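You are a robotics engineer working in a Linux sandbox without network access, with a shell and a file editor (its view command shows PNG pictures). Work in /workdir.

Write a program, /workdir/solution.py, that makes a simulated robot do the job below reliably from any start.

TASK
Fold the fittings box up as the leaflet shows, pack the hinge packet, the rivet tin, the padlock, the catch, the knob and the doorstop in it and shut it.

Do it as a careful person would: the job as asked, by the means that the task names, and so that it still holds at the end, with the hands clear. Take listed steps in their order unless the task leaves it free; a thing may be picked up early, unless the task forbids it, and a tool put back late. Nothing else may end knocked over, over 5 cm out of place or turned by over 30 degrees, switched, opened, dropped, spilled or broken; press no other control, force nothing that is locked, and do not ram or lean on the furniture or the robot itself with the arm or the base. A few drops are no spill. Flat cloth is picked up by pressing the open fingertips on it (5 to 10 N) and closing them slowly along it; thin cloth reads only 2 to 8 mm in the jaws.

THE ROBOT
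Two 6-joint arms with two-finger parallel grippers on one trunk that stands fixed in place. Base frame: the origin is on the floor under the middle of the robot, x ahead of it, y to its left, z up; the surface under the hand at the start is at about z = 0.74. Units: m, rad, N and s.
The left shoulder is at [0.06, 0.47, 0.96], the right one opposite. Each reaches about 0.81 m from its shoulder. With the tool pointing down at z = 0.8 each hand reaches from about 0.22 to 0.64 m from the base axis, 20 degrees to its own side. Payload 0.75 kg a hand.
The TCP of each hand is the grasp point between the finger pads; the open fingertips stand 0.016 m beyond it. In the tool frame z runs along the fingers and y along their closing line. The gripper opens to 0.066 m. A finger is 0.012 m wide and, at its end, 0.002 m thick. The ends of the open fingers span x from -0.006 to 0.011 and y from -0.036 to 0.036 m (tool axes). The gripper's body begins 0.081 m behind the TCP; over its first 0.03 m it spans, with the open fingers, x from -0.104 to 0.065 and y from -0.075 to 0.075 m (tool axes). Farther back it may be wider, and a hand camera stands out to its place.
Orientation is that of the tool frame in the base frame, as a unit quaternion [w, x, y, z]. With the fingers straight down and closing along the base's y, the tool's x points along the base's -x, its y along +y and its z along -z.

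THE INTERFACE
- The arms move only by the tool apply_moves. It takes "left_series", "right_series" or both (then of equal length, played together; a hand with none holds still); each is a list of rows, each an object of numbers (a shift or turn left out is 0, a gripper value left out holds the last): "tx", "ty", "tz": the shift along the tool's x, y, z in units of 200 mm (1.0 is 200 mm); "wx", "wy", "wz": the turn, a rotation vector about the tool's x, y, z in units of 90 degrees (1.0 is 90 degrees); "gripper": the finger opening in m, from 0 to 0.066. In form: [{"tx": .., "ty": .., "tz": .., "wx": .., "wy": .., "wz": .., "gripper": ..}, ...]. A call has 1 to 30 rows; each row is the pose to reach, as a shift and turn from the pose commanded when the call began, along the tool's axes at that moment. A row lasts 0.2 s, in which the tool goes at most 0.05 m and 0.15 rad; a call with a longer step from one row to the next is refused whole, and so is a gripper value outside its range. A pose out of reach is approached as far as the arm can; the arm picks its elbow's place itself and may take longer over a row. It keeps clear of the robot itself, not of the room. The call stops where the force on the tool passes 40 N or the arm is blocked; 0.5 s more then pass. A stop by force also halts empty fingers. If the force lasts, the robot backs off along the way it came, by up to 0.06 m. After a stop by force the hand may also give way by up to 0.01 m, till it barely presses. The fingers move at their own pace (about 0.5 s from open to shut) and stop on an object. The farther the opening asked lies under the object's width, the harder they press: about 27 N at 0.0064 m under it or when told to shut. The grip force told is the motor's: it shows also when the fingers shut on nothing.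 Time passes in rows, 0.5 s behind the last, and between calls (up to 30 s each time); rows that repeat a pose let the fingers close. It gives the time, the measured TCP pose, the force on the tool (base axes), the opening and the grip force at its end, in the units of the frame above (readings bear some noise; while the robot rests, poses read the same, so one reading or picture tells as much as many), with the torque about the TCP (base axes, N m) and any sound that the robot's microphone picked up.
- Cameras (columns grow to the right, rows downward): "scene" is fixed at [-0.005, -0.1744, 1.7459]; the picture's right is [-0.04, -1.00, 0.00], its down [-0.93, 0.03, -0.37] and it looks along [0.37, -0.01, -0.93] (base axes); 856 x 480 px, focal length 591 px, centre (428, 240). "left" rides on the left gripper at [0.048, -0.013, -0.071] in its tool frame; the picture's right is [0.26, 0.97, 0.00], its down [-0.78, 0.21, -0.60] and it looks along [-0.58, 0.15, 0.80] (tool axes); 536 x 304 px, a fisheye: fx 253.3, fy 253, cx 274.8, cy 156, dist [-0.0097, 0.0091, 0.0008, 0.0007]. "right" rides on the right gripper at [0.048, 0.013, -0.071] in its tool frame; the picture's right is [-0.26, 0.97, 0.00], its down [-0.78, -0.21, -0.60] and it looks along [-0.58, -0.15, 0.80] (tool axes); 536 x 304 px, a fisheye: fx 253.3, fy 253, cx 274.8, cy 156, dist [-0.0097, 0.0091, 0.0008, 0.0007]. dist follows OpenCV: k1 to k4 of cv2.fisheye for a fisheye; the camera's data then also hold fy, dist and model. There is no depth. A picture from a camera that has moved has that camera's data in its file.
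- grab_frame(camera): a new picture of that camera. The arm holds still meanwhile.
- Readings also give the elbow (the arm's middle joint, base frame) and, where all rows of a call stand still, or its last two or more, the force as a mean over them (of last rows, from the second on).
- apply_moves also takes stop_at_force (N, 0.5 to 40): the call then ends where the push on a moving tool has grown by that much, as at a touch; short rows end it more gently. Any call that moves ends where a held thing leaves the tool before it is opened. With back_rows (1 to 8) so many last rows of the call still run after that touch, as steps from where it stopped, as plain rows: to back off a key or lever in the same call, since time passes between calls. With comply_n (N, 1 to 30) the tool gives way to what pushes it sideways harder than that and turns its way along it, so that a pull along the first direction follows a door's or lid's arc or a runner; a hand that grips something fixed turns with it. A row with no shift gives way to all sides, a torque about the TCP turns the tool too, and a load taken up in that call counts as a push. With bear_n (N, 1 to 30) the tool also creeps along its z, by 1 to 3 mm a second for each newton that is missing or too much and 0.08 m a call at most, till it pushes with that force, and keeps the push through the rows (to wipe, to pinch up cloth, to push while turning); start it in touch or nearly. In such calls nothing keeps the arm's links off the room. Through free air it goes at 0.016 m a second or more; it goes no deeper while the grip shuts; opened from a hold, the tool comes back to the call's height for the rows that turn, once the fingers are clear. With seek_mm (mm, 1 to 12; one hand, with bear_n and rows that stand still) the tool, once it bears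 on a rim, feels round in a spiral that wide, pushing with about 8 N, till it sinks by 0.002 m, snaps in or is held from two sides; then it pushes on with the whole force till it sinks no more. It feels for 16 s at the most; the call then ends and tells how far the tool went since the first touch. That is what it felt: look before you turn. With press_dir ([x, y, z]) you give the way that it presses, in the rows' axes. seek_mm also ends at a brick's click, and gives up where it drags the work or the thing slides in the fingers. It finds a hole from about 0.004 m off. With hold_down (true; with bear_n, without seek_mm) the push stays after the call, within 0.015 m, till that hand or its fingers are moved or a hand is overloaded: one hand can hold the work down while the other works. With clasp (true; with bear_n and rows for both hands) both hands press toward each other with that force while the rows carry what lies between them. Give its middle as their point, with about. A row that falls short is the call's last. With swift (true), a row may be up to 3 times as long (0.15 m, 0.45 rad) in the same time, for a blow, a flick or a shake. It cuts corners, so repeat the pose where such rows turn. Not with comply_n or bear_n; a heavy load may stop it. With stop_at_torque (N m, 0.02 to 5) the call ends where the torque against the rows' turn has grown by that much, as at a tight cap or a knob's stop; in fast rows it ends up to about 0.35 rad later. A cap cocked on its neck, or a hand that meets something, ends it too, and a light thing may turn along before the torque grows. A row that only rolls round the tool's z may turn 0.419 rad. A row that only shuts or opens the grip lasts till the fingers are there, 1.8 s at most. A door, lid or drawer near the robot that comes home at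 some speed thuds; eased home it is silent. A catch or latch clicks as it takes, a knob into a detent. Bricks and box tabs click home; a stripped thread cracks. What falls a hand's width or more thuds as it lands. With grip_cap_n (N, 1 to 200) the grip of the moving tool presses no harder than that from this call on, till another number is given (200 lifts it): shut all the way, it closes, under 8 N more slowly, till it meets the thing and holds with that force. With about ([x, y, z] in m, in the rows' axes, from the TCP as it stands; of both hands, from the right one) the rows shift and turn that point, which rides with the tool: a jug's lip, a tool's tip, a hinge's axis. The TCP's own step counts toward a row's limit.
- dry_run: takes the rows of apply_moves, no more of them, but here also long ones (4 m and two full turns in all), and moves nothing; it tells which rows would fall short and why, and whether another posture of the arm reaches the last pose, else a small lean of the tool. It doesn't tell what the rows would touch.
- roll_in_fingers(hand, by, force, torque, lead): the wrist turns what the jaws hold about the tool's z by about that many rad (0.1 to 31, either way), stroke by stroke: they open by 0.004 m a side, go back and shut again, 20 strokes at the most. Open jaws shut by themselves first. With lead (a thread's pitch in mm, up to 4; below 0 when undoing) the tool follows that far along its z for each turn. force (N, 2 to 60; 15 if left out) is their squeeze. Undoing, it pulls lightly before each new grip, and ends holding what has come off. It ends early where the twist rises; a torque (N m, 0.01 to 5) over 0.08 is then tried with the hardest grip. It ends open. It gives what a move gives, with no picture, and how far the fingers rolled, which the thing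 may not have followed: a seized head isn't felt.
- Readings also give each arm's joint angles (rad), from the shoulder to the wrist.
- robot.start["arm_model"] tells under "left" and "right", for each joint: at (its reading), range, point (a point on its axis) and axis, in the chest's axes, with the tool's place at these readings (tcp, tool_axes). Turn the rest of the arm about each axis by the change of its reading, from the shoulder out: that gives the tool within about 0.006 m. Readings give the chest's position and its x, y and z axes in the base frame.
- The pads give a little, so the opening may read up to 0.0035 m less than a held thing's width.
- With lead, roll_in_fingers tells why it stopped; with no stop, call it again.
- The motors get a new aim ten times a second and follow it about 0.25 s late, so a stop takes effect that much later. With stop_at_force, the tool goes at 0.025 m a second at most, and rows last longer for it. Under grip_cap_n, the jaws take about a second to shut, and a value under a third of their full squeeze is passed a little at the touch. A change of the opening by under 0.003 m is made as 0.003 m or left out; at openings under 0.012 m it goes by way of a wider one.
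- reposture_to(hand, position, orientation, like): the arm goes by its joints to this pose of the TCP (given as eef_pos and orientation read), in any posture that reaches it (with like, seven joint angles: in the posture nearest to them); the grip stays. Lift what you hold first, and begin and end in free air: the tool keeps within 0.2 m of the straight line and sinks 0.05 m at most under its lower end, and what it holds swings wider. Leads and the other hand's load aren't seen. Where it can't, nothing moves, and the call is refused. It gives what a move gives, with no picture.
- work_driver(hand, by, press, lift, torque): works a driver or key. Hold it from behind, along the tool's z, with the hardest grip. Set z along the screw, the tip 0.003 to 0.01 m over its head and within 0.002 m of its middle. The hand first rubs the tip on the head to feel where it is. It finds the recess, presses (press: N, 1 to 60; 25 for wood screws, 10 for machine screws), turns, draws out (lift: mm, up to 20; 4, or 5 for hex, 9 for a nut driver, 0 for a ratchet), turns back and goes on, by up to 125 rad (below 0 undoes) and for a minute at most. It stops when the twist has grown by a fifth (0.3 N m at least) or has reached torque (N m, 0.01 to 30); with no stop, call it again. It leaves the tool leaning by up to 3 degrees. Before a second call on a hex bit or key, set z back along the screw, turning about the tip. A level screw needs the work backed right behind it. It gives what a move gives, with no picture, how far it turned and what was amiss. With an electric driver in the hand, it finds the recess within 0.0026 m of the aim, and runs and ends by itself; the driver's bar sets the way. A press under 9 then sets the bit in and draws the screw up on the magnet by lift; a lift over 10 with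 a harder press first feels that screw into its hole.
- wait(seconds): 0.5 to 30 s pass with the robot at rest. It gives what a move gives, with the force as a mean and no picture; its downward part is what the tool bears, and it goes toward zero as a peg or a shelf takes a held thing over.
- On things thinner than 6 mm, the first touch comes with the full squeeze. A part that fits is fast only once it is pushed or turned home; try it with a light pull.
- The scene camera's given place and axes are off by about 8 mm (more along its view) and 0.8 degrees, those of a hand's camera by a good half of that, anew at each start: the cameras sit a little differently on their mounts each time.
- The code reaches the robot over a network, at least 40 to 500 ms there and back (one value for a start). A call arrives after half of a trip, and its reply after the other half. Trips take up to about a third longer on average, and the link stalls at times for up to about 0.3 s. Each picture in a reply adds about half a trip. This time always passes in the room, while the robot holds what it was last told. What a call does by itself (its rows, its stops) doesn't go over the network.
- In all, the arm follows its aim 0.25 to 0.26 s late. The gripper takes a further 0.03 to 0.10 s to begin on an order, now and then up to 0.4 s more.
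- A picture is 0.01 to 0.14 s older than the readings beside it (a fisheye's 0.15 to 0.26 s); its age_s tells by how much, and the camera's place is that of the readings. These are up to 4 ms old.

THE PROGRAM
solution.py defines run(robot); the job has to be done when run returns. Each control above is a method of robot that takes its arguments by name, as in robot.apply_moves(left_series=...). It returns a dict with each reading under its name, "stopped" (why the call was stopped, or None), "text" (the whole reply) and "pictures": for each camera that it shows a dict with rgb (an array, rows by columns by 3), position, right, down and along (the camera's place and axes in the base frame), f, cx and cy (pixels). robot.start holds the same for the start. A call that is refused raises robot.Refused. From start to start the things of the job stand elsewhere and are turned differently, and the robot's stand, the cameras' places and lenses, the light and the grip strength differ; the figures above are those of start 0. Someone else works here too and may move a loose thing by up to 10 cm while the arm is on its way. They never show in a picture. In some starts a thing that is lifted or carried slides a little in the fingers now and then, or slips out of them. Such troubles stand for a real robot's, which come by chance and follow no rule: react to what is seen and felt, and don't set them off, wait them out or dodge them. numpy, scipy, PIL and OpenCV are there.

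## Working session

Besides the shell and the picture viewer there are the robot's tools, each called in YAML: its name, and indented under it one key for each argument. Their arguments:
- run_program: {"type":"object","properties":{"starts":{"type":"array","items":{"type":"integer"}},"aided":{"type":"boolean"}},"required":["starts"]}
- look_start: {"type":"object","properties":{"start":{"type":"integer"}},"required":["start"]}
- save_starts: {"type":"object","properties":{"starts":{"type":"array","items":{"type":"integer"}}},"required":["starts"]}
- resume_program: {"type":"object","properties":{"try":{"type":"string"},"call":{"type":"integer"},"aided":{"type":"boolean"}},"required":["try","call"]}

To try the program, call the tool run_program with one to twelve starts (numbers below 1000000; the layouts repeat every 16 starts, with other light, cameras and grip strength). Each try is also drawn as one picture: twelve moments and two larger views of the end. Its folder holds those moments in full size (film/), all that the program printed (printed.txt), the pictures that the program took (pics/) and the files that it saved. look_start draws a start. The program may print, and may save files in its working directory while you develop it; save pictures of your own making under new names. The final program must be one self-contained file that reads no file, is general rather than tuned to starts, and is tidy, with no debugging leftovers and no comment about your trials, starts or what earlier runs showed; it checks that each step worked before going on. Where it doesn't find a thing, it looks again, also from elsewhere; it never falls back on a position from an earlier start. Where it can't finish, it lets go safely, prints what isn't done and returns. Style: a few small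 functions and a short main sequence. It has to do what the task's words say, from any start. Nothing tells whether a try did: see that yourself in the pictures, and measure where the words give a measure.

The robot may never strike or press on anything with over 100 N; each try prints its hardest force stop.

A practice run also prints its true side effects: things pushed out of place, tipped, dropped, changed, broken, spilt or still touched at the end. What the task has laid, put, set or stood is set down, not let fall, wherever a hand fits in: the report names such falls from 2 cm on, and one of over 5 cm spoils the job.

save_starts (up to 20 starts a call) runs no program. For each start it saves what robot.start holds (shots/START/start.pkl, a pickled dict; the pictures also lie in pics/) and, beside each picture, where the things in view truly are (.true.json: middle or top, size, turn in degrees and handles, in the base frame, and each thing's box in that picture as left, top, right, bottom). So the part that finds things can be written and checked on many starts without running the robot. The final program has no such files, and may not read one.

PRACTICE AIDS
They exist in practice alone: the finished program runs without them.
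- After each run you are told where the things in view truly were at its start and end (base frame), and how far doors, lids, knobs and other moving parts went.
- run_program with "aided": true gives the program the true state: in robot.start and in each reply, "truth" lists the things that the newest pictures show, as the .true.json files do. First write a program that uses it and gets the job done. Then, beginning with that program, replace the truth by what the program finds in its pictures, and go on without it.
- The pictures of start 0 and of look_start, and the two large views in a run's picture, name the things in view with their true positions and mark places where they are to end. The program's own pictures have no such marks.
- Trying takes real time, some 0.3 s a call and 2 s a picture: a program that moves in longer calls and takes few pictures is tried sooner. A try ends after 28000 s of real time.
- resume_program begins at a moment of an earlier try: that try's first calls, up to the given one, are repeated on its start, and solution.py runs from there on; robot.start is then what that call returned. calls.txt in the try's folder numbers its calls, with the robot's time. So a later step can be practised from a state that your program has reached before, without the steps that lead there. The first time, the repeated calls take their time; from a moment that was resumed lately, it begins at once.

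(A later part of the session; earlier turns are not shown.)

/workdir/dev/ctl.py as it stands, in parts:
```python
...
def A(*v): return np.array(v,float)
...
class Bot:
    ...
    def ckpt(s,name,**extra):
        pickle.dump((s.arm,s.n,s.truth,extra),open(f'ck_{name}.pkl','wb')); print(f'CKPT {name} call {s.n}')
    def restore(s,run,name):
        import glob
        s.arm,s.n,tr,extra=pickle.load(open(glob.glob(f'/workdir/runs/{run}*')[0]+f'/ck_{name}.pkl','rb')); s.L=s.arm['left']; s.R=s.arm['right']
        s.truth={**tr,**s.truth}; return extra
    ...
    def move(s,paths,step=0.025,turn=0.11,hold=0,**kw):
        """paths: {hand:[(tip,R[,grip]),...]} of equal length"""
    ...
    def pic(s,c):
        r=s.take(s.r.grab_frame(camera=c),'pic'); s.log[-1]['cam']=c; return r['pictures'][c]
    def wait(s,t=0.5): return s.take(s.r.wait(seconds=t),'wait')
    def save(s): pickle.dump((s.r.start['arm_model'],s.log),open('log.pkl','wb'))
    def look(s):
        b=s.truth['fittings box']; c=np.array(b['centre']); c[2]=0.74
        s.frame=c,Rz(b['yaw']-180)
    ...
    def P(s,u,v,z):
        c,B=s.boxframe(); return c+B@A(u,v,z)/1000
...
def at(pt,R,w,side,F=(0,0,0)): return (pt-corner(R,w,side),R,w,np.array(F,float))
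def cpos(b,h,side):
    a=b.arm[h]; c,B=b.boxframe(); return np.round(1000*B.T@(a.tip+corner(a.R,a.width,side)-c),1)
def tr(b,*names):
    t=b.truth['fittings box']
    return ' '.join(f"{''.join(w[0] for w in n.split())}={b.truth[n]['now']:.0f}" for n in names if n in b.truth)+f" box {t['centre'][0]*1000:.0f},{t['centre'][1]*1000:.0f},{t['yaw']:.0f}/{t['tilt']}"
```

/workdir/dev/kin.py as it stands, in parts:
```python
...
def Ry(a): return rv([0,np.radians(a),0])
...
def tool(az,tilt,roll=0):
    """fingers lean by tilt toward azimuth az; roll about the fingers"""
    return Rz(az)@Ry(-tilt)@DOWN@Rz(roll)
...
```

```bash
cd /workdir; cat dev/vis.py dev/an10.py dev/an10c.py dev/mos.py dev/zoom.py; ls runs; cat runs/022_start3/printed.txt | tail -40
```

```text
from kin import *
def A(*v): return np.array(v,float)
TH=0.003
def mirror(half): return half+[(-u,v) for u,v in half[::-1]]
def flip(poly,su,sv): 
    p=[(u*su,v*sv) for u,v in poly]; return p if su*sv>0 else p[::-1]
EAR=[(99.4,70.7),(145.9,70.7),(145.9,110),(136,129.7),(99.4,129.7)]
WING=[(92.3,-131),(92.3,-257),(135.5,-241),(135.5,-178),(121,-152.5),(112,-142.5),(101,-134)]
SIDE=[(96.4,-70.7),(147.8,-70.7),(147.8,70.7),(96.4,70.7)]
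SLOT=[(35,65.2),(35,69.7),(71,69.7),(71,65.2)]
# name: parent, hinge point, hinge axis, outline (counter-clockwise)
PANELS={'base':(None,(0,0),(1,0),mirror([(96.4,-74.1),(96.4,74.1)])),
 'front':('base',(0,74.1),(1,0),mirror([(97.7,74.1),(97.7,125.2)])),
 'top':('front',(0,125.2),(1,0),mirror([(93.7,125.2),(93.7,131.9)])),
 'inner':('top',(0,131.9),(1,0),mirror([(93.7,131.9),(90.8,180),(71,180),(69,183),(38,183),(36,180)])),
 'back':('base',(0,-74.1),(-1,0),mirror([(96.3,-125),(96.3,-74.1)])),
 'lid':('back',(0,-125),(-1,0),mirror([(92.3,-263.3),(92.3,-125)])),
 'flap':('lid',(0,-263.3),(-1,0),mirror([(75.7,-306.1),(87.7,-263.3)]))}
for s,n in((1,'far'),(-1,'near')):
    PANELS[n]=('base',(96.4*s,0),(0,-s),flip(SIDE,s,1))
    PANELS[n+'_fear']=(n,(0,70.7),(1,0),flip(EAR,s,1))
    PANELS[n+'_bear']=(n,(0,-70.7),(-1,0),flip(EAR,s,-1))
    PANELS[n+'_wing']=('lid',(92.3*s,0),(0,-s),flip(WING,s,1))
NAMES=list(PANELS)
TRUE={'front':'front wall','top':'wall top','inner':'inner wall','back':'back wall','lid':'lid','flap':'lid flap','far':'left side','near':'right side','far_fear':'left front ear','near_fear':'right front ear','far_bear':'left back ear','near_bear':'right back ear','far_wing':'left lid wing','near_wing':'right lid wing'}
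def inside(poly,pts):
    x,y=pts[:,0,None],pts[:,1,None]; a=poly; b=np.roll(poly,-1,0)
    with np.errstate(divide='ignore',invalid='ignore'):
        return (((a[:,1]>y)!=(b[:,1]>y))&(x<a[:,0]+(y-a[:,1])*(b[:,0]-a[:,0])/(b[:,1]-a[:,1]))).sum(1)%2==1
POLY={n:np.array(p[3],float)/1000 for n,p in PANELS.items()}
def cut_edges(gap=0.004):
    P=[];T=[];I=[];S=[]
    for i,n in enumerate(NAMES):
        loops=[POLY[n]]+([np.array(flip(SLOT,s,1))/1000 for s in(1,-1)] if n=='base' else [])
        for li,poly in enumerate(loops):
            for si,(a,b) in enumerate(zip(poly,np.roll(poly,-1,0))):
                L=np.linalg.norm(b-a); m=int(L/gap)
                if m<2: continue
                t=(b-a)/L; p=a+(b-a)*((np.arange(m)+0.5)/m)[:,None]
                out=p+A(t[1],-t[0])*0.0003
                free=~np.any([inside(POLY[k],out) for k in NAMES if k!=n],0)
                P+=list(p[free]); T+=[t]*free.sum(); I+=[i]*free.sum(); S+=[(n,li,si)]*free.sum()
    return np.c_[P,np.zeros(len(P))],np.c_[T,np.zeros(len(P))],np.array(I),S
EP,ET,EI,ES=cut_edges()
def frames(ang):
    """each panel's place in the box frame (origin: middle of the base, half way through the card)"""
    F={}
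    for n,(par,pt,ax,_) in PANELS.items():
        if par is None: F[n]=(np.eye(3),np.zeros(3)); continue
        R=rv(A(*ax,0)*np.radians(ang.get(n,0))); p=A(*pt,0)/1000; R0,t0=F[par]
        F[n]=(R0@R,t0+R0@(p-R@p))
    return np.array([F[n][0] for n in NAMES]),np.array([F[n][1] for n in NAMES])
class Cam:
    def __init__(s,pic):
        s.pic=pic; s.rgb=pic['rgb']; s.pos=np.array(pic['position'],float)
        u,_,v=np.linalg.svd(np.array([pic['right'],pic['down'],pic['along']],float).T); s.R=u@v
        s.f=A(pic['f'],pic.get('fy',pic['f'])); s.c=A(pic['cx'],pic['cy'])-0.5; s.k=pic.get('dist')
        g=s.rgb.astype(np.float32); s.log=cv2.GaussianBlur(np.log(g[...,0]*0.55+g[...,1]*0.45+12),(0,0),0.7)
        s.ok=np.ones(s.log.shape,np.uint8)
    def px(s,X):
        if s.k is None: return X[...,:2]/np.maximum(X[...,2:],1e-3)*s.f+s.c
        r=np.linalg.norm(X[...,:2],axis=-1,keepdims=True)+1e-12; t=np.arctan2(r,X[...,2:]); k=s.k; t2=t*t
        return X[...,:2]/r*t*(1+t2*(k[0]+t2*(k[1]+t2*(k[2]+t2*k[3]))))*s.f+s.c
    def ray(s,uv):
        m=(np.asarray(uv,float)-s.c)/s.f
        if s.k is None: d=np.concatenate([m,np.ones_like(m[...,:1])],-1); return d/np.linalg.norm(d,axis=-1,keepdims=True)
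        r=np.linalg.norm(m,axis=-1,keepdims=True)+1e-12; t=r.copy(); k=s.k
        for i in range(6): t2=t*t; t=r/(1+t2*(k[0]+t2*(k[1]+t2*(k[2]+t2*k[3]))))
        return np.concatenate([m/r*np.sin(t),np.cos(t)],-1)
    def sample(s,img,uv,mode=cv2.INTER_LINEAR):
        uv=uv.astype(np.float32)
        if uv.ndim==2: return cv2.remap(img,uv[None,:,0],uv[None,:,1],mode)[0]
        return cv2.remap(img,uv[...,0],uv[...,1],mode)
def visible(ang,eye):
    """the cut edges of the faces that the eye (box frame) sees"""
    R,t=frames(ang); e=np.einsum('kji,kj->ki',R,eye-t); side=np.sign(e[:,2])
    loc=EP+np.outer(side[EI],A(0,0,TH/2)); X=np.einsum('nij,nj->ni',R[EI],loc)+t[EI]
    see=np.abs(e[EI,2])>0.12*np.linalg.norm(X-eye,axis=1)
    for k,n in enumerate(NAMES):
        l=(X-t[k])@R[k]; h=side[k]*TH/2; across=(EI!=k)&((l[:,2]-h)*side[k]<-0.0005)&see
        if across.any():
            l=l[across]; hit=l+(e[k]-l)*((h-l[:,2])/(e[k,2]-l[:,2]))[:,None]
            see[np.flatnonzero(across)[inside(POLY[n],hit)]]=False
    idx=np.flatnonzero(see); return idx,loc[idx]
def place(ang,idx,loc):
    R,t=frames(ang); return np.einsum('nij,nj->ni',R[EI[idx]],loc)+t[EI[idx]]
def profiles(cam,uv,nrm,reach,w=1.0):
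    k=np.arange(-reach-2,reach+2.01,0.5); g=uv[:,None]+nrm[:,None]*k[None,:,None]; tan=nrm[:,None,::-1]*A(-1,1)
    v=sum(cam.sample(cam.log,g+tan*d) for d in(-1.2,0,1.2))/3; ok=cam.sample(cam.ok,g,cv2.INTER_NEAREST)>0
    s=(v[:,2:-6]+v[:,3:-5]-v[:,5:-3]-v[:,6:-2])/2
    return k[4:-4],np.where(ok[:,:-8]&ok[:,8:],s,0)
def peaks(k,s):
    a,b,c=s[:,:-2],s[:,1:-1],s[:,2:]
    pk=(b>=a)&(b>c)&(b>0.035)&(a!=0)&(c!=0)
    off=k[1:-1]+0.25*(a-c)/np.minimum(a-2*b+c,-1e-6)
    return np.where(pk,off,0),np.where(pk,np.minimum(b,0.2)/0.2,0)
def anneal(model,x,sig,cam_of,scales):
    """model(x)-> (project(x)->uv, normals); fits x to edges"""
def fit_cam(cam,R,p,ang,scales=(24,16,10,6,4,2.5,1.5,1),prior=(0.02,0.1),free=()):
    """R,p: camera's axes and place in the box frame"""
    R0,p0=R,p; x=np.zeros(6+len(free)); sig=np.r_[[prior[0]]*3,[prior[1]]*3,[15]*len(free)]
    def state(x): return R0@rv(x[3:6]),p0+x[:3],{**ang,**{n:ang.get(n,0)+d for n,d in zip(free,x[6:])}}
    def proj(x,idx,loc):
        R,p,a=state(x); return cam.px((place(a,idx,loc)-p)@R)
    for sc in scales:
        R,p,a=state(x); idx,loc=visible(a,p); uv=proj(x,idx,loc)
        keep=cam.sample(cam.ok,uv,cv2.INTER_NEAREST)>0; idx,loc,uv=idx[keep],loc[keep],uv[keep]
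        d=proj(x,idx,loc+ET[idx]*1e-4)-uv; nrm=d[:,::-1]*A(1,-1); nrm/=np.linalg.norm(nrm,axis=1,keepdims=True)
        out=proj(x,idx,loc+ET[idx][:,[1,0,2]]*A(1,-1,0)*1e-4)-uv; nrm*=np.sign((out*nrm).sum(1))[:,None]
        dens=np.minimum(np.linalg.norm(d,axis=1)*40/3,1)
        Jm=np.stack([((proj(x+np.eye(len(x))[j]*sig[j]*1e-3,idx,loc)-uv)*nrm).sum(1)*1e3 for j in range(len(x))],1)
        off,st=peaks(*profiles(cam,uv,nrm,int(2*sc+2))); dx=np.zeros(len(x))
        for it in range(5):
            r=off-(Jm@dx)[:,None]; w=st**2*np.exp(-0.5*(r/sc)**2); W=w.sum(1); m=(w*off).sum(1)/(W+1e-9)
            wt=W/(W+0.25)*dens/(sc**2*2)
            H=Jm.T@(Jm*wt[:,None])+np.eye(len(x)); dx=np.linalg.solve(H,Jm.T@(wt*m)-x/sig)
        x=x+dx*sig
    res=m-Jm@dx; good=W>0.2
    return state(x)+(dict(idx=idx,loc=loc,uv=uv,nrm=nrm,res=res,good=good,sd=np.sqrt(np.diag(np.linalg.inv(H)))*sig,scale=np.abs((out*nrm).sum(1))/1e-4),)
def loadpic(f):
    d=json.load(open(f[:-3]+'json')); d['rgb']=cv2.imread(f)[...,::-1].copy(); return d
def dark_mask(cam):
    g=cv2.GaussianBlur(cam.rgb.astype(np.float32),(0,0),1.5); top=np.percentile(g[...,0],85)
    m=(g[...,0]<0.28*top).astype(np.uint8); m=cv2.morphologyEx(m,cv2.MORPH_OPEN,np.ones((9,9),np.uint8))
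    cam.ok=1-cv2.dilate(m,np.ones((7,7),np.uint8))
def draw(cam,info,k=2):
    im=cv2.resize(cam.rgb[...,::-1],None,fx=k,fy=k,interpolation=cv2.INTER_CUBIC).copy()
    for p,g in zip(info['uv'],info['good']): cv2.circle(im,tuple(((p+0.5)*k-0.5).round().astype(int).tolist()),1,(0,255,0) if g else(0,0,255),-1)
    return im
import sys,glob,pickle; sys.path.insert(0,'/workdir/dev')
from vis import *
out={}
for run in('010_start3','010_start12','010_start25'):
    am,log=pickle.load(open(f'/workdir/runs/{run}/log.pkl','rb'))
    fs=[f for f in sorted(glob.glob(f'/workdir/runs/{run}/pics/*.png')) if '/000_' not in f]
    L=[l for l in log if l['tag']=='pic']; assert len(L)==len(fs)
    rec=[]
    for l,f in zip(L,fs):
        h=l['cam']
        if h=='scene': continue
        cam=Cam(loadpic(f)); dark_mask(cam)
        b=l['truth']['fittings box']; c=np.array(b['centre']); c[2]=0.7415; B=Rz(b['yaw']-180)
        R,p,a,info=fit_cam(cam,B.T@cam.R,B.T@(cam.pos-c),{})
        g=info['good']; rms=np.sqrt(np.mean(info['res'][g]**2))
        e=B@p+c-cam.pos; w=logR(B@R@cam.R.T)
        d=l[h]; Rc=d['R'].T@cam.R; pc=d['R'].T@(cam.pos-d['p'])
        rec.append(dict(h=h,f=f,R=B@R,p=B@p+c,Rb=R,pb=p,box=(c,b['yaw']),d=d,Rc=Rc,pc=pc,rms=rms,good=g.mean(),sd=info['sd'],touch=l.get('touch',0)))
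        print(run,f[-13:-4],np.round(c[:2]*1000),b['yaw'],'n',len(g),'good %.2f rms %.2f'%(g.mean(),rms),'e',np.round(e*1000,1),'w',np.round(np.degrees(w),2),'sd',np.round(info['sd'][:3]*1000,1))
    out[run]=rec
pickle.dump(out,open('/workdir/tmp/an10.pkl','wb'))
import sys,glob,pickle; sys.path.insert(0,'/workdir/dev')
from vis import *
from scipy.optimize import least_squares
D=pickle.load(open('/workdir/tmp/an10.pkl','rb')); CAL={}
tiles=[]
for run,rec in D.items():
    am,log=pickle.load(open(f'/workdir/runs/{run}/log.pkl','rb'))
    for h in('left','right'):
        S=[r for r in rec if r['h']==h and r['good']>0.7 and r['rms']<0.6 and not r['touch']]
        k=Kin(h)
        sig=np.r_[[0.05]*6,[0.006]*3,[0.008]*3,0.0003,0.0003,0.005]
        def res(y,raw=False):
            x=y*sig; o=[]
            for r in S:
                d=r['d']; p0,R0=k.fk(d['q']); p,R=k.fk(d['q']+x[:6])
                p=p+d['p']-p0; R=R@R0.T@d['R']
                pc=p+R@(r['pc']+x[6:9]); Rc=R@rv(x[9:12])@r['Rc']
                c,yaw=r['box']; B=Rz(yaw-180+np.degrees(x[14])); c=c+A(x[12],x[13],0)
                Rm=B@r['Rb']; pm=B@r['pb']+c
                a=A(0,0,0.15)
                o.append(np.r_[(pc+Rc@a-pm-Rm@a)/0.0006,logR(Rc@Rm.T)/0.003])
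            return np.array(o) if raw else np.r_[np.ravel(o),y]
        s=least_squares(res,np.zeros(len(sig))); x=s.x*sig
        pc=S[0]['pc']+x[6:9]; Rc=rv(x[9:12])@S[0]['Rc']
        CAL[int(run[9:]),h]=dict(off=x[:6],pc=pc,Rc=Rc)
        print(run,h,'pc',np.round(S[0]['pc']*1000,1),np.round(pc*1000,1))
        for l in log:
            if l.get('touch') and l['cam']==h:
                p,R=k.fk(l[h]['q']+x[:6]); cs=np.array([[a,b,0.016] for a in(-.006,.006) for b in(-.002,.002)])
                print('   touch z',np.round((cs@R.T+p)[:,2]*1000-743,1),'F',l[h]['F'],'Rz',np.round(R[2],2))
        for j in(0,3):
            r=[r for r in rec if r['h']==h][j]; cam=Cam(loadpic(r['f'])); w=max(r['d']['w'],0)/2
            K=8; uv=cam.px((A(0,w,0.016)-pc)@Rc); x0,y0=(uv-25).astype(int)
            im=cv2.resize(cam.rgb[y0:y0+50,x0:x0+50,::-1],None,fx=K//2*1.3,fy=K//2*1.3,interpolation=cv2.INTER_CUBIC); im=(255*(im/255.)**0.6).astype(np.uint8)
            for a in(-.006,0,.006):
                for b in(w,w+0.002):
                    u=(cam.px((A(a,b,0.016)-pc)@Rc)-[x0,y0]+0.5)*5.2; cv2.circle(im,tuple(u.astype(int).tolist()),2,(0,255,0),-1)
            tiles.append(im)
pickle.dump(CAL,open('/workdir/dev/cal.pkl','wb'))
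cv2.imwrite('tmp/a.png',np.vstack([np.hstack(tiles[i:i+4]) for i in(0,4,8)]))
import sys,glob,cv2,numpy as np,json
# usage: mos.py run [pattern] [cols] [scale]  -> tmp/a.png ; scene pictures are cropped round the box
run=glob.glob(f'/workdir/runs/{sys.argv[1]}*')[0]
sel=sys.argv[2] if len(sys.argv)>2 else 'all'
cols=int(sys.argv[3]) if len(sys.argv)>3 else 3
sc=float(sys.argv[4]) if len(sys.argv)>4 else 1
fs=[f for f in sorted(glob.glob(run+'/pics/*.png')) if '/000_' not in f]
if sel in('left','right','scene'): fs=[f for f in fs if sel in f]
elif sel!='all': fs=eval('fs['+sel+']') if ':' in sel else [fs[int(i)] for i in sel.split(',')]
out=[]
for f in fs:
    im=cv2.imread(f); c=json.load(open(f[:-3]+'json'))
    if 'scene' in f:
        P=np.array([0.43,-0.03,0.78])-c['position']; w=P@c['along']
        x,y=c['cx']+c['f']*(P@c['right'])/w,c['cy']+c['f']*(P@c['down'])/w
        k=536/(0.62*c['f']/w); a=np.degrees(np.arctan2(-c['down'][1],-c['right'][1]))
        M=cv2.getRotationMatrix2D((x,y),a,k); M[:,2]+=(268-x,152-y)
        im=cv2.warpAffine(im,M,(536,304),flags=cv2.INTER_CUBIC)
    else: im=cv2.rotate(im,cv2.ROTATE_180)
    im=cv2.resize(im,None,fx=sc,fy=sc,interpolation=cv2.INTER_CUBIC)
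    im=(255*(im/255.)**0.8).astype(np.uint8)
    cv2.putText(im,f.split('/')[-1][:-4],(5,18),0,0.6,(0,255,255),2); out.append(im)
while len(out)%cols: out.append(out[0]*0)
cv2.imwrite('/workdir/tmp/a.png',np.vstack([np.hstack(out[i:i+cols]) for i in range(0,len(out),cols)]))
import sys,glob,pickle; sys.path.insert(0,'/workdir/dev')
from vis import *
# zoom.py run start slice cols half : crops round the lower finger tip, turned upright
run=glob.glob(f'/workdir/runs/{sys.argv[1]}*')[0]; CAL=pickle.load(open('/workdir/dev/cal.pkl','rb')); n=int(run.split('start')[-1].split('_')[0])
am,log=pickle.load(open(run+'/log.pkl','rb')); fs=[f for f in sorted(glob.glob(run+'/pics/*.png')) if '/000_' not in f]; L=[l for l in log if l['tag']=='pic']; fs=fs[-len(L):]
Z=eval('list(zip(L,fs))['+sys.argv[2]+']'); cols=int(sys.argv[3]); half=float(sys.argv[4]) if len(sys.argv)>4 else 0.25; T=[]
for l,f in Z:
    h=l['cam']
    if h=='scene': continue
    d=l[h]; c=CAL[n,h]; cam=Cam(loadpic(f)); p=d['p']+d['R']@c['pc']; R=d['R']@c['Rc']
    t=d['p']+d['R']@A(0.003,-np.sign(d['R'][2,1])*d['w']/2,0.016); z=t-p; z/=np.linalg.norm(z); x=np.cross(z,[0,0,1]); x/=np.linalg.norm(x); y=np.cross(z,x)
    a,b=np.meshgrid(np.linspace(-half,half,260),np.linspace(-half,half,260)); im=cam.sample(cam.rgb,cam.px((z+a[...,None]*x+b[...,None]*y)@R),cv2.INTER_CUBIC)[...,::-1]
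    im=(255*(im/255.)**0.7).astype(np.uint8).copy(); cv2.putText(im,f.split('/')[-1][:-4],(3,14),0,0.45,(0,255,255)); T.append(im)
while len(T)%cols: T.append(T[0]*0)
cv2.imwrite('/workdir/tmp/a.png',np.vstack([np.hstack(T[i:i+cols]) for i in range(0,len(T),cols)]))
002_start15
003_start15
004_start15
005_start5
006_start5
007_start5
008_start5
009_start3
010_start12
010_start25
010_start3
011_start3
012_start3
013_start3
014_start3
015_start3
016_start3
017_start3
018_start3
019_start3
020_start3
021_start3
022_start3
under    [-144.8   15.9    7.8] [-5.9  6.   3.7] [-2.3 -2.1 21.7] rs=17 rfe=0 box 432,40,175/0
90       [-94.1  15.7  44.5] [-10.6   6.7   2.3] [-1.2 -0.9 21.6] rs=96 rfe=0 box 432,40,175/0
90       [-93.3  15.8  44.3] [-10.3   6.6   1.7] [ 0.3  1.1 21.5] rs=96 rfe=0 box 432,40,175/0
off      [-125.4   16.1   35.1] [ 7.  -8.5 -7.5] [-0.2 -0.3 20.7] rs=55 rfe=0 box 432,40,175/0
90       [-90.   16.6  46.7] [-10.2   7.3   4.2] [-0.9  0.9 19.5] rs=100 rfe=0 box 432,40,175/0
90       [-87.4  16.9  46.4] [-4.7  2.2  2.4] [-1.1 -0.5 20.2] rs=103 rfe=0 box 433,40,175/0
off      [-125.6   15.8   36. ] [ 7.1 -8.8 -7.1] [-1.2 -0.8 21.5] rs=60 rfe=0 box 433,40,175/0
off      [-126.1   16.2   37.1] [ 4.1 -5.3 -4.6] [-1.4 -0.1 20.5] rs=60 rfe=0 box 433,40,175/0
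107      [-80.   16.4  44.2] [-10.1   6.9   4.1] [-1.8 -0.1 20. ] rs=112 rfe=0 box 433,40,175/0
off      [-114.2   14.8   41.4] [ 8.9 -8.4 -7.3] [-0.2 -0.3 20.6] rs=69 rfe=0 box 433,40,175/0
off      [-115.    15.6   42.7] [ 3.9 -4.7 -4.7] [-0.9 -0.7 20.6] rs=69 rfe=0 box 433,40,175/0
CKPT b call 35
```

View /workdir/start0/pics/000_scene.png

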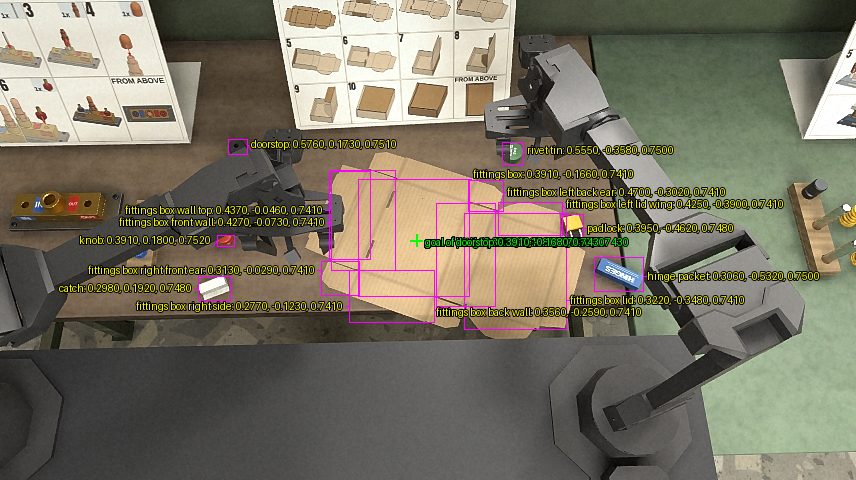

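```bash
cd /workdir; cat shots/3/pics/*scene*.true.json | python3 -c "
import json,sys
d=json.load(sys.stdin)
for t in (d if isinstance(d,list) else d.get('things',d)): print(t)
"; ls shots/3 shots/3/pics; ls runs/022_start3 runs/022_start3/pics
```

```text
{'name': 'fittings box', 'centre': [0.431, 0.046, 0.741], 'size': [0.193, 0.148, 0.003], 'yaw': 175.0, 'tilt': 0, 'foot_top_z': [0.74, 0.743], 'box': [331, 175, 421, 271]}
{'name': 'hinge packet', 'centre': [0.342, -0.304, 0.75], 'size': [0.079, 0.025, 0.02], 'yaw': -164.0, 'tilt': 0, 'foot_top_z': [0.74, 0.76], 'box': [500, 166, 530, 187]}
{'name': 'fittings box inside', 'top': [0.431, 0.045, 0.743], 'size': [0.166, 0.111], 'yaw': 175.0}
{'name': 'rivet tin', 'centre': [0.45, -0.361, 0.75], 'size': [0.039, 0.039, 0.02], 'yaw': 37.0, 'tilt': 0, 'foot_top_z': [0.74, 0.76]}
{'name': 'padlock', 'centre': [0.686, -0.288, 0.748], 'size': [0.054, 0.034, 0.016], 'yaw': 63.0, 'tilt': 0, 'foot_top_z': [0.74, 0.756], 'box': [421, 61, 442, 77]}
{'name': 'catch', 'centre': [0.304, 0.286, 0.748], 'size': [0.046, 0.028, 0.016], 'yaw': -53.0, 'tilt': 0, 'foot_top_z': [0.74, 0.756], 'box': [311, 310, 328, 332]}
{'name': 'knob', 'centre': [0.542, 0.375, 0.752], 'size': [0.03, 0.03, 0.024], 'yaw': 35.0, 'tilt': 0, 'foot_top_z': [0.74, 0.764], 'box': [228, 252, 239, 265]}
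{'name': 'doorstop', 'centre': [0.468, 0.294, 0.751], 'size': [0.034, 0.034, 0.022], 'yaw': -63.0, 'tilt': 0, 'foot_top_z': [0.74, 0.762]}
{'name': 'fittings box right front ear', 'centre': [0.318, 0.157, 0.741], 'handles': [[0.325, 0.179, 0.741]], 'moves': 'turns', 'axis': [1.0, -0.09, 0.0], 'pivot': [0.315, 0.128, 0.741], 'now': -0.0, 'shut_open': [90.0, 0.0], 'box': [347, 272, 378, 297]}
{'name': 'fittings box inner wall', 'centre': [0.445, 0.203, 0.741], 'handles': [[0.447, 0.22, 0.741]], 'moves': 'turns', 'axis': [1.0, -0.09, 0.0], 'pivot': [0.443, 0.178, 0.741], 'now': -0.0, 'shut_open': [90.0, 0.0], 'box': [293, 215, 345, 290]}
{'name': 'fittings box wall top', 'centre': [0.442, 0.174, 0.741], 'moves': 'turns', 'axis': [1.0, -0.09, 0.0], 'pivot': [0.442, 0.171, 0.741], 'now': -0.0, 'shut_open': [90.0, 0.0], 'box': [311, 214, 347, 282]}
{'name': 'fittings box front wall', 'centre': [0.44, 0.146, 0.741], 'moves': 'turns', 'axis': [1.0, -0.09, 0.0], 'pivot': [0.437, 0.12, 0.741], 'now': -0.0, 'shut_open': [90.0, 0.0], 'box': [312, 203, 367, 282]}
{'name': 'fittings box right lid wing', 'centre': [0.302, -0.14, 0.741], 'handles': [[0.285, -0.151, 0.741]], 'moves': 'turns', 'axis': [0.09, 1.0, 0.0], 'pivot': [0.321, -0.139, 0.741], 'now': 0.0, 'shut_open': [90.0, 0.0], 'box': [441, 205, 488, 235]}
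{'name': 'fittings box lid', 'centre': [0.413, -0.147, 0.741], 'moves': 'turns', 'axis': [-1.0, 0.09, 0.0], 'pivot': [0.419, -0.078, 0.741], 'now': 0.0, 'shut_open': [90.0, 0.0], 'box': [403, 144, 488, 230]}
{'name': 'fittings box right back ear', 'centre': [0.3, -0.041, 0.741], 'handles': [[0.302, -0.064, 0.741]], 'moves': 'turns', 'axis': [-1.0, 0.09, 0.0], 'pivot': [0.302, -0.013, 0.741], 'now': 0.0, 'shut_open': [90.0, 0.0], 'box': [421, 232, 449, 260]}
{'name': 'fittings box right side', 'centre': [0.309, 0.058, 0.741], 'moves': 'turns', 'axis': [0.09, 1.0, 0.0], 'pivot': [0.335, 0.055, 0.741], 'now': 0.0, 'shut_open': [90.0, 0.0], 'box': [368, 243, 431, 289]}
shots/3:
pics
start.pkl

shots/3/pics:
000_left.json
000_left.png
000_left.true.json
000_right.json
000_right.png
000_right.true.json
000_scene.json
000_scene.png
000_scene.true.json
runs/022_start3:
calls.txt
ck_b.pkl
film
film.png
log.pkl
pics
printed.txt
solution.py

runs/022_start3/pics:
030_left.json
030_left.png
042_scene.json
042_scene.png
```

```bash
cd /workdir; cat > solution.py <<'EOF'
import sys; sys.path.insert(0,'/workdir/dev')
from ctl import *
def run(robot):
    b=Bot(robot); b.restore('022','b'); b.look(); B=b.frame[1]; phi=15
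    R=B@Ry(-phi)@tool(-90,30,0); side=-np.sign(R[0,1]); V=15
    def st(tag): print(f'{tag!s:8s}',cpos(b,'left',side),b.L.F,b.R.F,tr(b,'right side','right front ear'))
    def arc(th,f,t,w=0.066,r=51.4,n=1.5,d=8):
        c,s=np.cos(np.radians(th)),np.sin(np.radians(th)); a=np.radians(max(th,86-phi))
        return at(b.P(-96.4-r*c-n*s+d*np.cos(a),V,1.5+r*s-n*c-d*np.sin(a)),R,w,side,B@(A(c,0,-s)*f+A(s,0,c)*t))
    for th in (60,50,40,30):
        b.move({'left':[arc(th,0,0)]}); b.wait(0.5); st(th)
    b.pic('left')
    b.move({'left':[arc(th,0,3) for th in(50,70,80,90,100,110,120)]},step=0.012); st(120); b.pic('scene')
    b.move({'left':[arc(th,0,0) for th in (100,80,60,45,35)]}); st('off'); b.wait(10); st('off'); b.pic('left')
    b.move({'left':[arc(th,0,3) for th in(50,70,80,90,100,110,120,130,135)]},step=0.012); st(135); b.pic('scene')
    b.move({'left':[arc(th,0,0) for th in (120,100,80,60,45,35)]}); st('off'); b.wait(10); st('off'); b.pic('left')
    b.ckpt('c')
    b.save()
EOF
```

```text
(no output)
```

resume_program:
  try: "022_start3"
  call: 35
  aided: true

```text
start 3: the program ran to its end; ended at 151 s after 19 calls; force stops 0; side effects: order box is still touched; picture: runs/023_start3/film.png
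truly, at the start (base frame, m): fittings box middle [0.431, 0.046, 0.741], turned 175.0 degrees; hinge packet middle [0.342, -0.304, 0.75], turned -164.0 degrees; fittings box inside top [0.431, 0.045, 0.743], turned 175.0 degrees; rivet tin middle [0.45, -0.361, 0.75], turned 37.0 degrees; padlock middle [0.686, -0.288, 0.748], turned 63.0 degrees; catch middle [0.304, 0.286, 0.748], turned -53.0 degrees; knob middle [0.542, 0.375, 0.752], turned 35.0 degrees; doorstop middle [0.468, 0.294, 0.751], turned -63.0 degrees; fittings box right front ear middle [0.318, 0.157, 0.741], turned to -0.0 degrees (shut 90.0, open 0.0); fittings box inner wall middle [0.445, 0.203, 0.741], turned to -0.0 degrees (shut 90.0, open 0.0); fittings box wall top middle [0.442, 0.174, 0.741], turned to -0.0 degrees (shut 90.0, open 0.0); fittings box front wall middle [0.44, 0.146, 0.741], turned to -0.0 degrees (shut 90.0, open 0.0); fittings box right lid wing middle [0.302, -0.14, 0.741], turned to 0.0 degrees (shut 90.0, open 0.0); fittings box lid middle [0.413, -0.147, 0.741], turned to 0.0 degrees (shut 90.0, open 0.0); fittings box right back ear middle [0.3, -0.041, 0.741], turned to 0.0 degrees (shut 90.0, open 0.0); fittings box right side middle [0.309, 0.058, 0.741], turned to 0.0 degrees (shut 90.0, open 0.0)
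truly, at the end (base frame, m): fittings box middle [0.433, 0.04, 0.741], turned 175.0 degrees; hinge packet middle [0.342, -0.304, 0.75], turned -164.0 degrees; fittings box inside top [0.433, 0.039, 0.743], turned 175.0 degrees; rivet tin middle [0.45, -0.361, 0.75], turned 37.0 degrees; padlock middle [0.686, -0.288, 0.748], turned 63.0 degrees; catch middle [0.304, 0.286, 0.748], turned -53.0 degrees; knob middle [0.542, 0.375, 0.752], turned 35.0 degrees; doorstop middle [0.468, 0.294, 0.751], turned -63.0 degrees; fittings box right side middle [0.329, 0.05, 0.766], turned to 72.3 degrees (shut 90.0, open 0.0); fittings box left side middle [0.555, 0.029, 0.742], turned to 0.2 degrees (shut 90.0, open 0.0); fittings box right front ear middle [0.338, 0.15, 0.766], turned to -0.9 degrees (shut 90.0, open 0.0); fittings box back wall middle [0.424, -0.059, 0.741], turned to 0.1 degrees (shut 90.0, open 0.0); fittings box front wall middle [0.443, 0.14, 0.742], turned to 0.0 degrees (shut 90.0, open 0.0); fittings box left back ear middle [0.545, -0.07, 0.742], turned to 0.4 degrees (shut 90.0, open 0.0); fittings box right back ear middle [0.319, -0.048, 0.766], turned to -0.9 degrees (shut 90.0, open 0.0); fittings box left front ear middle [0.564, 0.128, 0.742], turned to 0.1 degrees (shut 90.0, open 0.0)
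truly, parts that move: fittings box right front ear turns from 90 (shut) to 0 (open) degrees: -0 at the start, -3.1 to 0.2 on the way, -0.9 at the end; fittings box inner wall turns from 90 (shut) to 0 (open) degrees: -0 at the start, -0 to -0 on the way, -0 at the end; fittings box wall top turns from 90 (shut) to 0 (open) degrees: -0 at the start, -0 to -0 on the way, -0 at the end; fittings box front wall turns from 90 (shut) to 0 (open) degrees: -0 at the start, -0 to 0.2 on the way, 0 at the end; fittings box right lid wing turns from 90 (shut) to 0 (open) degrees: 0 at the start, 0 to 0 on the way, 0 at the end; fittings box lid turns from 90 (shut) to 0 (open) degrees: 0 at the start, 0 to 0 on the way, 0 at the end; fittings box right back ear turns from 90 (shut) to 0 (open) degrees: 0 at the start, -3.1 to 0 on the way, -0.9 at the end; fittings box right side turns from 90 (shut) to 0 (open) degrees: 0 at the start, 0 to 136.4 on the way, 72.3 at the end
60       [-120.5   15.4   40.1] [ 5.6 -6.  -4.3] [-1.8  0.3 20.9] rs=63 rfe=0 box 433,40,175/0
50       [-127.3   14.1   36.5] [ 1.5 -0.1  2.9] [-1.4 -1.  20.9] rs=62 rfe=0 box 433,40,175/0
40       [-136.2   15.3   22.7] [ 1.1 -0.5  3.6] [-2.4 -0.4 21.7] rs=62 rfe=0 box 433,40,175/0
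30       [-140.6   15.6   15.7] [ 0.8 -0.4  3.7] [-1.5 -0.1 20.6] rs=62 rfe=0 box 433,40,175/0
120      [-73.7  15.7  37.7] [-9.5  7.2  4.4] [-1.  -0.3 20.7] rs=125 rfe=0 box 433,40,175/0
off      [-136.9   16.4   21.2] [1.2 0.6 4.2] [-1.2 -0.5 20.2] rs=67 rfe=0 box 433,40,175/0
off      [-138.4   17.7   19.3] [-0.6  1.2  2.7] [-1.1  0.5 20.9] rs=67 rfe=0 box 433,40,175/0
135      [-66.2  16.1  32.7] [-10.    8.1   7.3] [-1.3  0.4 19.7] rs=136 rfe=-2 box 433,40,175/0
off      [-138.3   17.    19.1] [-1.6  3.2  3. ] [-0.7 -0.2 20.7] rs=72 rfe=-1 box 433,40,175/0
off      [-139.3   17.6   17.7] [-0.2  1.6  1.4] [-1.4 -0.3 20.6] rs=72 rfe=-1 box 433,40,175/0
CKPT c call 54
```

```bash
cd /workdir; cat runs/021_start3/solution.py; cat runs/020_start3/solution.py; cat runs/019_start3/solution.py
```

```text
import sys; sys.path.insert(0,'/workdir/dev')
from ctl import *
def run(robot):
    b=Bot(robot); b.loadcal()
    for h in PARK: b.rep(h,*PARK[h])
    b.pic('scene'); b.look()
    H=b.O(90,35,0); hp=b.P(50,-5,3); N=17; b.movej({'right':at(hp+A(0,0,0.05),H,0.066,0)}); b.move({'right':[at(hp+A(0,0,0.004),H,0.066,0)]}); b.move({'right':[at(hp,H,0.066,0),at(hp,H,0.066,0,(0,0,-N))]},step=0.003); b.show('held'); print(b.R.F)
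    b.look(); B=b.frame[1]; f=10
    R=B@Ry(-7)@tool(-90,30,0); side=-np.sign(R[0,1]); V=15
    def st(tag): print(f'{tag!s:8s}',cpos(b,'left',side),b.L.F,b.R.F,tr(b,'right side','right front ear'))
    def arc(th,f,t,w=0.066,r=51.4,n=1):
        c,s=np.cos(np.radians(th)),np.sin(np.radians(th))
        return at(b.P(-96.4-r*c-n*s,V,1.5+r*s-n*c),R,w,side,B@(A(c,0,-s)*f+A(s,0,c)*t))
    def hold(f): return at(hp,H,0.066,0,B@A(-0.5*f,0,-N))
    b.movej({'left':at(b.P(-156,V,40),R,0.066,side)}); b.move({'left':[at(b.P(-152,V,2),R,0.066,side)]},step=0.01); b.settle(['left']); st('hover')
    b.move({'left':[at(b.P(-152,V,0),R,0.066,side,(0,0,-2))]},step=0.002); st('down'); b.pic('left')
    b.move({'left':[at(b.P(-148,V,0),R,0.066,side,B@A(f,0,-1))],'right':[hold(f)]},step=0.002); st('in')
    T=(20,40,60,75)
    b.move({'left':[arc(th,f,4) for th in T]+[arc(75,3,3)],'right':[hold(f*np.cos(np.radians(th))+3) for th in T]},step=0.03); st(75)
    b.move({'left':[arc(70,0,0,r=65)],'right':[hold(0)]}); st('off'); b.pic('left'); b.look()
    b.move({'left':[arc(40,0,0,r=65),arc(40,0,0,r=42)]}); st('under')
    b.move({'left':[arc(th,0,3,r=42,n=1.5) for th in(55,70,80,90)]},step=0.01); st(90); b.wait(15); st(90)
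    b.move({'left':[arc(55,0,0,r=42)]}); st('off')
    b.move({'left':[arc(th,0,4,r=42,n=1.5) for th in(70,80,90,100,107)]},step=0.01); st(107); b.pic('scene')
    b.move({'left':[arc(70,0,0,r=42)]}); st('off'); b.wait(10); st('off')
    b.ckpt('b')
    b.save()
import sys; sys.path.insert(0,'/workdir/dev')
from ctl import *
def run(robot):
    b=Bot(robot); b.loadcal()
    for h in PARK: b.rep(h,*PARK[h])
    b.pic('scene'); b.look()
    H=b.O(90,35,0); hp=b.P(45,0,3); N=17; b.movej({'right':at(hp+A(0,0,0.05),H,0.066,0)}); b.move({'right':[at(hp+A(0,0,0.004),H,0.066,0)]}); b.move({'right':[at(hp,H,0.066,0),at(hp,H,0.066,0,(0,0,-N))]},step=0.003); b.show('held'); print(b.R.F)
    for f,step in((10,0.03),(10,0.012),(7,0.03)):
        b.look(); B=b.frame[1]
        R=B@Ry(-7)@tool(-90,30,0); side=-np.sign(R[0,1]); V=10
        def st(tag): print(f'{tag!s:8s}',cpos(b,'left',side),b.L.F,b.R.F,tr(b,'right side','right front ear'))
        def arc(th,f,w=0.066,r=51.4,v=V):
            c,s=np.cos(np.radians(th)),np.sin(np.radians(th))
            return at(b.P(-96.4-r*c-1*s,v,1.5+r*s-1*c),R,w,side,B@(A(c,0,-s)*f+A(s,0,c)*min(th/3,5)*(f>0)))
        def hold(f): return at(hp,H,0.066,0,B@A(-0.5*f,0,-N))
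        b.movej({'left':at(b.P(-156,V,40),R,0.066,side)}); b.move({'left':[at(b.P(-152,V,2),R,0.066,side)]},step=0.01); b.settle(['left']); st('hover')
        b.move({'left':[at(b.P(-152,V,0),R,0.066,side,(0,0,-2))]},step=0.002); st('down'); b.pic('left')
        b.move({'left':[at(b.P(-148,V,0),R,0.066,side,B@A(f,0,-1))],'right':[hold(f)]},step=0.002); st('in')
        T=(20,40) if step>0.02 else(10,20,30,40)
        b.move({'left':[arc(th,f) for th in T],'right':[hold(f*np.cos(np.radians(th))) for th in T]},step=0.03); st(40); b.pic('left')
        b.move({'left':[arc(40,0),arc(40,0,r=70)],'right':[hold(0)]}); st('off'); b.pic('left')
        if b.truth['right side']['now']>3: break
    b.ckpt('b')
    b.save()
import sys; sys.path.insert(0,'/workdir/dev')
from ctl import *
def run(robot):
    b=Bot(robot); b.loadcal()
    for h in PARK: b.rep(h,*PARK[h])
    b.pic('scene'); b.look()
    H=b.O(90,35,0); hp=b.P(-95,10,2); b.movej({'right':at(hp+A(0,0,0.05),H,0.066,0)}); b.move({'right':[at(hp+A(0,0,0.004),H,0.066,0)]}); b.move({'right':[at(hp,H,0.066,0),at(hp,H,0.066,0,(0,0,-15))]},step=0.003); b.show('held'); print(b.R.F)
    b.look(); B=b.frame[1]
    R=b.O(-90,55,-90); side=-np.sign(R[2,1]); U=-120; f=5
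    def pose(p,F=A(0,0,0)): return b.fing(p,R,0.066)+(B@F,)
    def st(tag): print(f'{tag!s:8s}',b.fpos('left'),b.L.F,b.R.F,tr(b,'right side','right front ear'))
    def arc(th,f,r=59):
        c,s=np.cos(np.radians(th)),np.sin(np.radians(th))
        return pose(b.P(U,70.7+r*c+0.5*s,1.5+r*s-0.5*c),A(0,-c,-s)*f+A(0,-s,c)*min(th/10,1.5)*(f>0))
    b.movej({'left':pose(b.P(U,138,30))}); b.move({'left':[pose(b.P(U,134,2))]},step=0.01); b.settle(['left']); st('hover')
    b.move({'left':[pose(b.P(U,134,0),A(0,0,-1.5))]},step=0.002); st('down'); b.pic('left')
    b.move({'left':[pose(b.P(U,129.7,0.5),A(0,-f,-1))]},step=0.002); st('in'); b.ckpt('a')
    for th in(15,30,45):
        b.move({'left':[arc(th-7,f),arc(th,f)]},step=0.01); st(th); b.pic('left')
    b.move({'left':[arc(45,0),arc(45,0,r=80)]}); st('off'); b.pic('left'); b.wait(3); st('wait'); b.wait(10); st('wait')
    b.ckpt('b')
    b.save()
```

View /workdir/runs/023_start3/film.png

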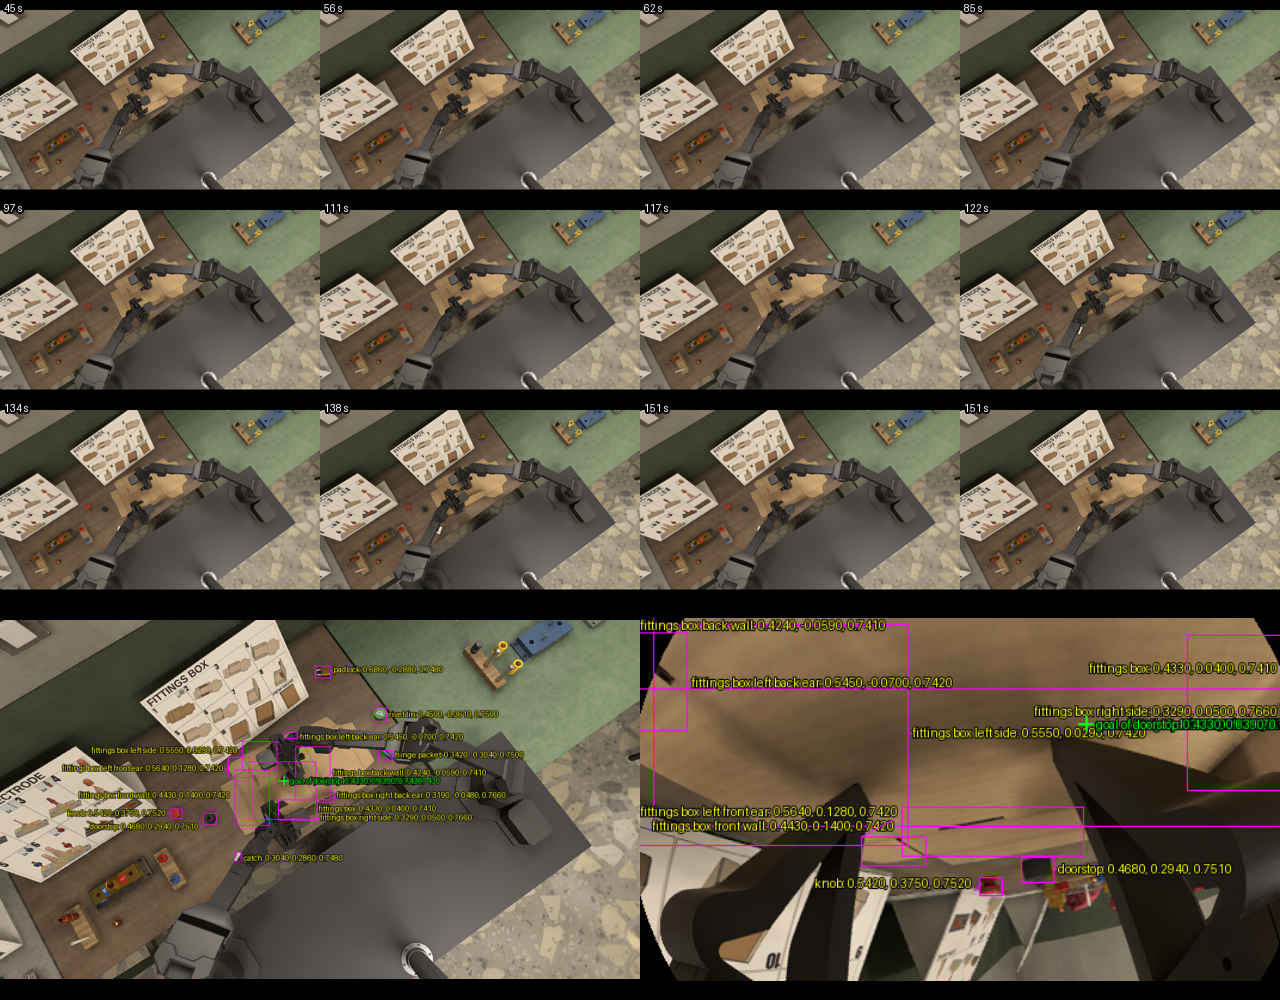

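```bash
cd /workdir; cat > solution.py <<'EOF'
import sys; sys.path.insert(0,'/workdir/dev')
from ctl import *
def run(robot):
    b=Bot(robot); b.restore('023','c'); b.look(); B=b.frame[1]; phi=15
    R=B@Ry(-phi)@tool(-90,30,0); side=-np.sign(R[0,1]); V=15
    def st(tag): print(f'{tag!s:8s}',cpos(b,'left',side),b.L.F,b.R.F,tr(b,'right side','right front ear'))
    def arc(th,f,t,w=0.02,r=51.4,n=1.5,d=8):
        c,s=np.cos(np.radians(th)),np.sin(np.radians(th)); a=np.radians(max(th,86-phi))
        return at(b.P(-96.4-r*c-n*s+d*np.cos(a),V,1.5+r*s-n*c-d*np.sin(a)),R,w,side,B@(A(c,0,-s)*f+A(s,0,c)*t))
    def top(th,t,r=40,n=1.5,w=0.0):
        c,s=np.cos(np.radians(th)),np.sin(np.radians(th))
        return at(b.P(-96.4-r*c-n*s,V,1.5+r*s-n*c),R,w,side,B@A(s,0,c)*t)
    b.move({'left':[arc(th,0,3,0.066) for th in(50,70,80,90,100,110,120,130,135)]},step=0.012); st(135); b.wait(30); st(135)
    b.move({'left':[arc(th,0,0,0.066) for th in (120,100,80,60,45)]}); st('off')
    b.move({'left':[top(45,0,r=75,w=0.066),top(45,0,r=75),top(45,0,r=75),top(45,0,r=75),top(50,0)]}); st('closed')
    for T in(150,165,178):
        b.move({'left':[top(th,3) for th in list(range(70,T,15))+[T]]},step=0.012); st(T); b.pic('left')
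        b.move({'left':[top(th,0) for th in range(T-15,45,-15)]}); st('off')
    b.move({'left':[top(th,3) for th in list(range(70,T,15))+[T]]+[top(T,12)]},step=0.012); st(T); b.wait(20); st(T)
    b.move({'left':[top(th,0) for th in range(T-15,45,-15)]}); st('off'); b.wait(30); st('off')
    b.ckpt('c')
    b.save()
EOF
```

```text
(no output)
```

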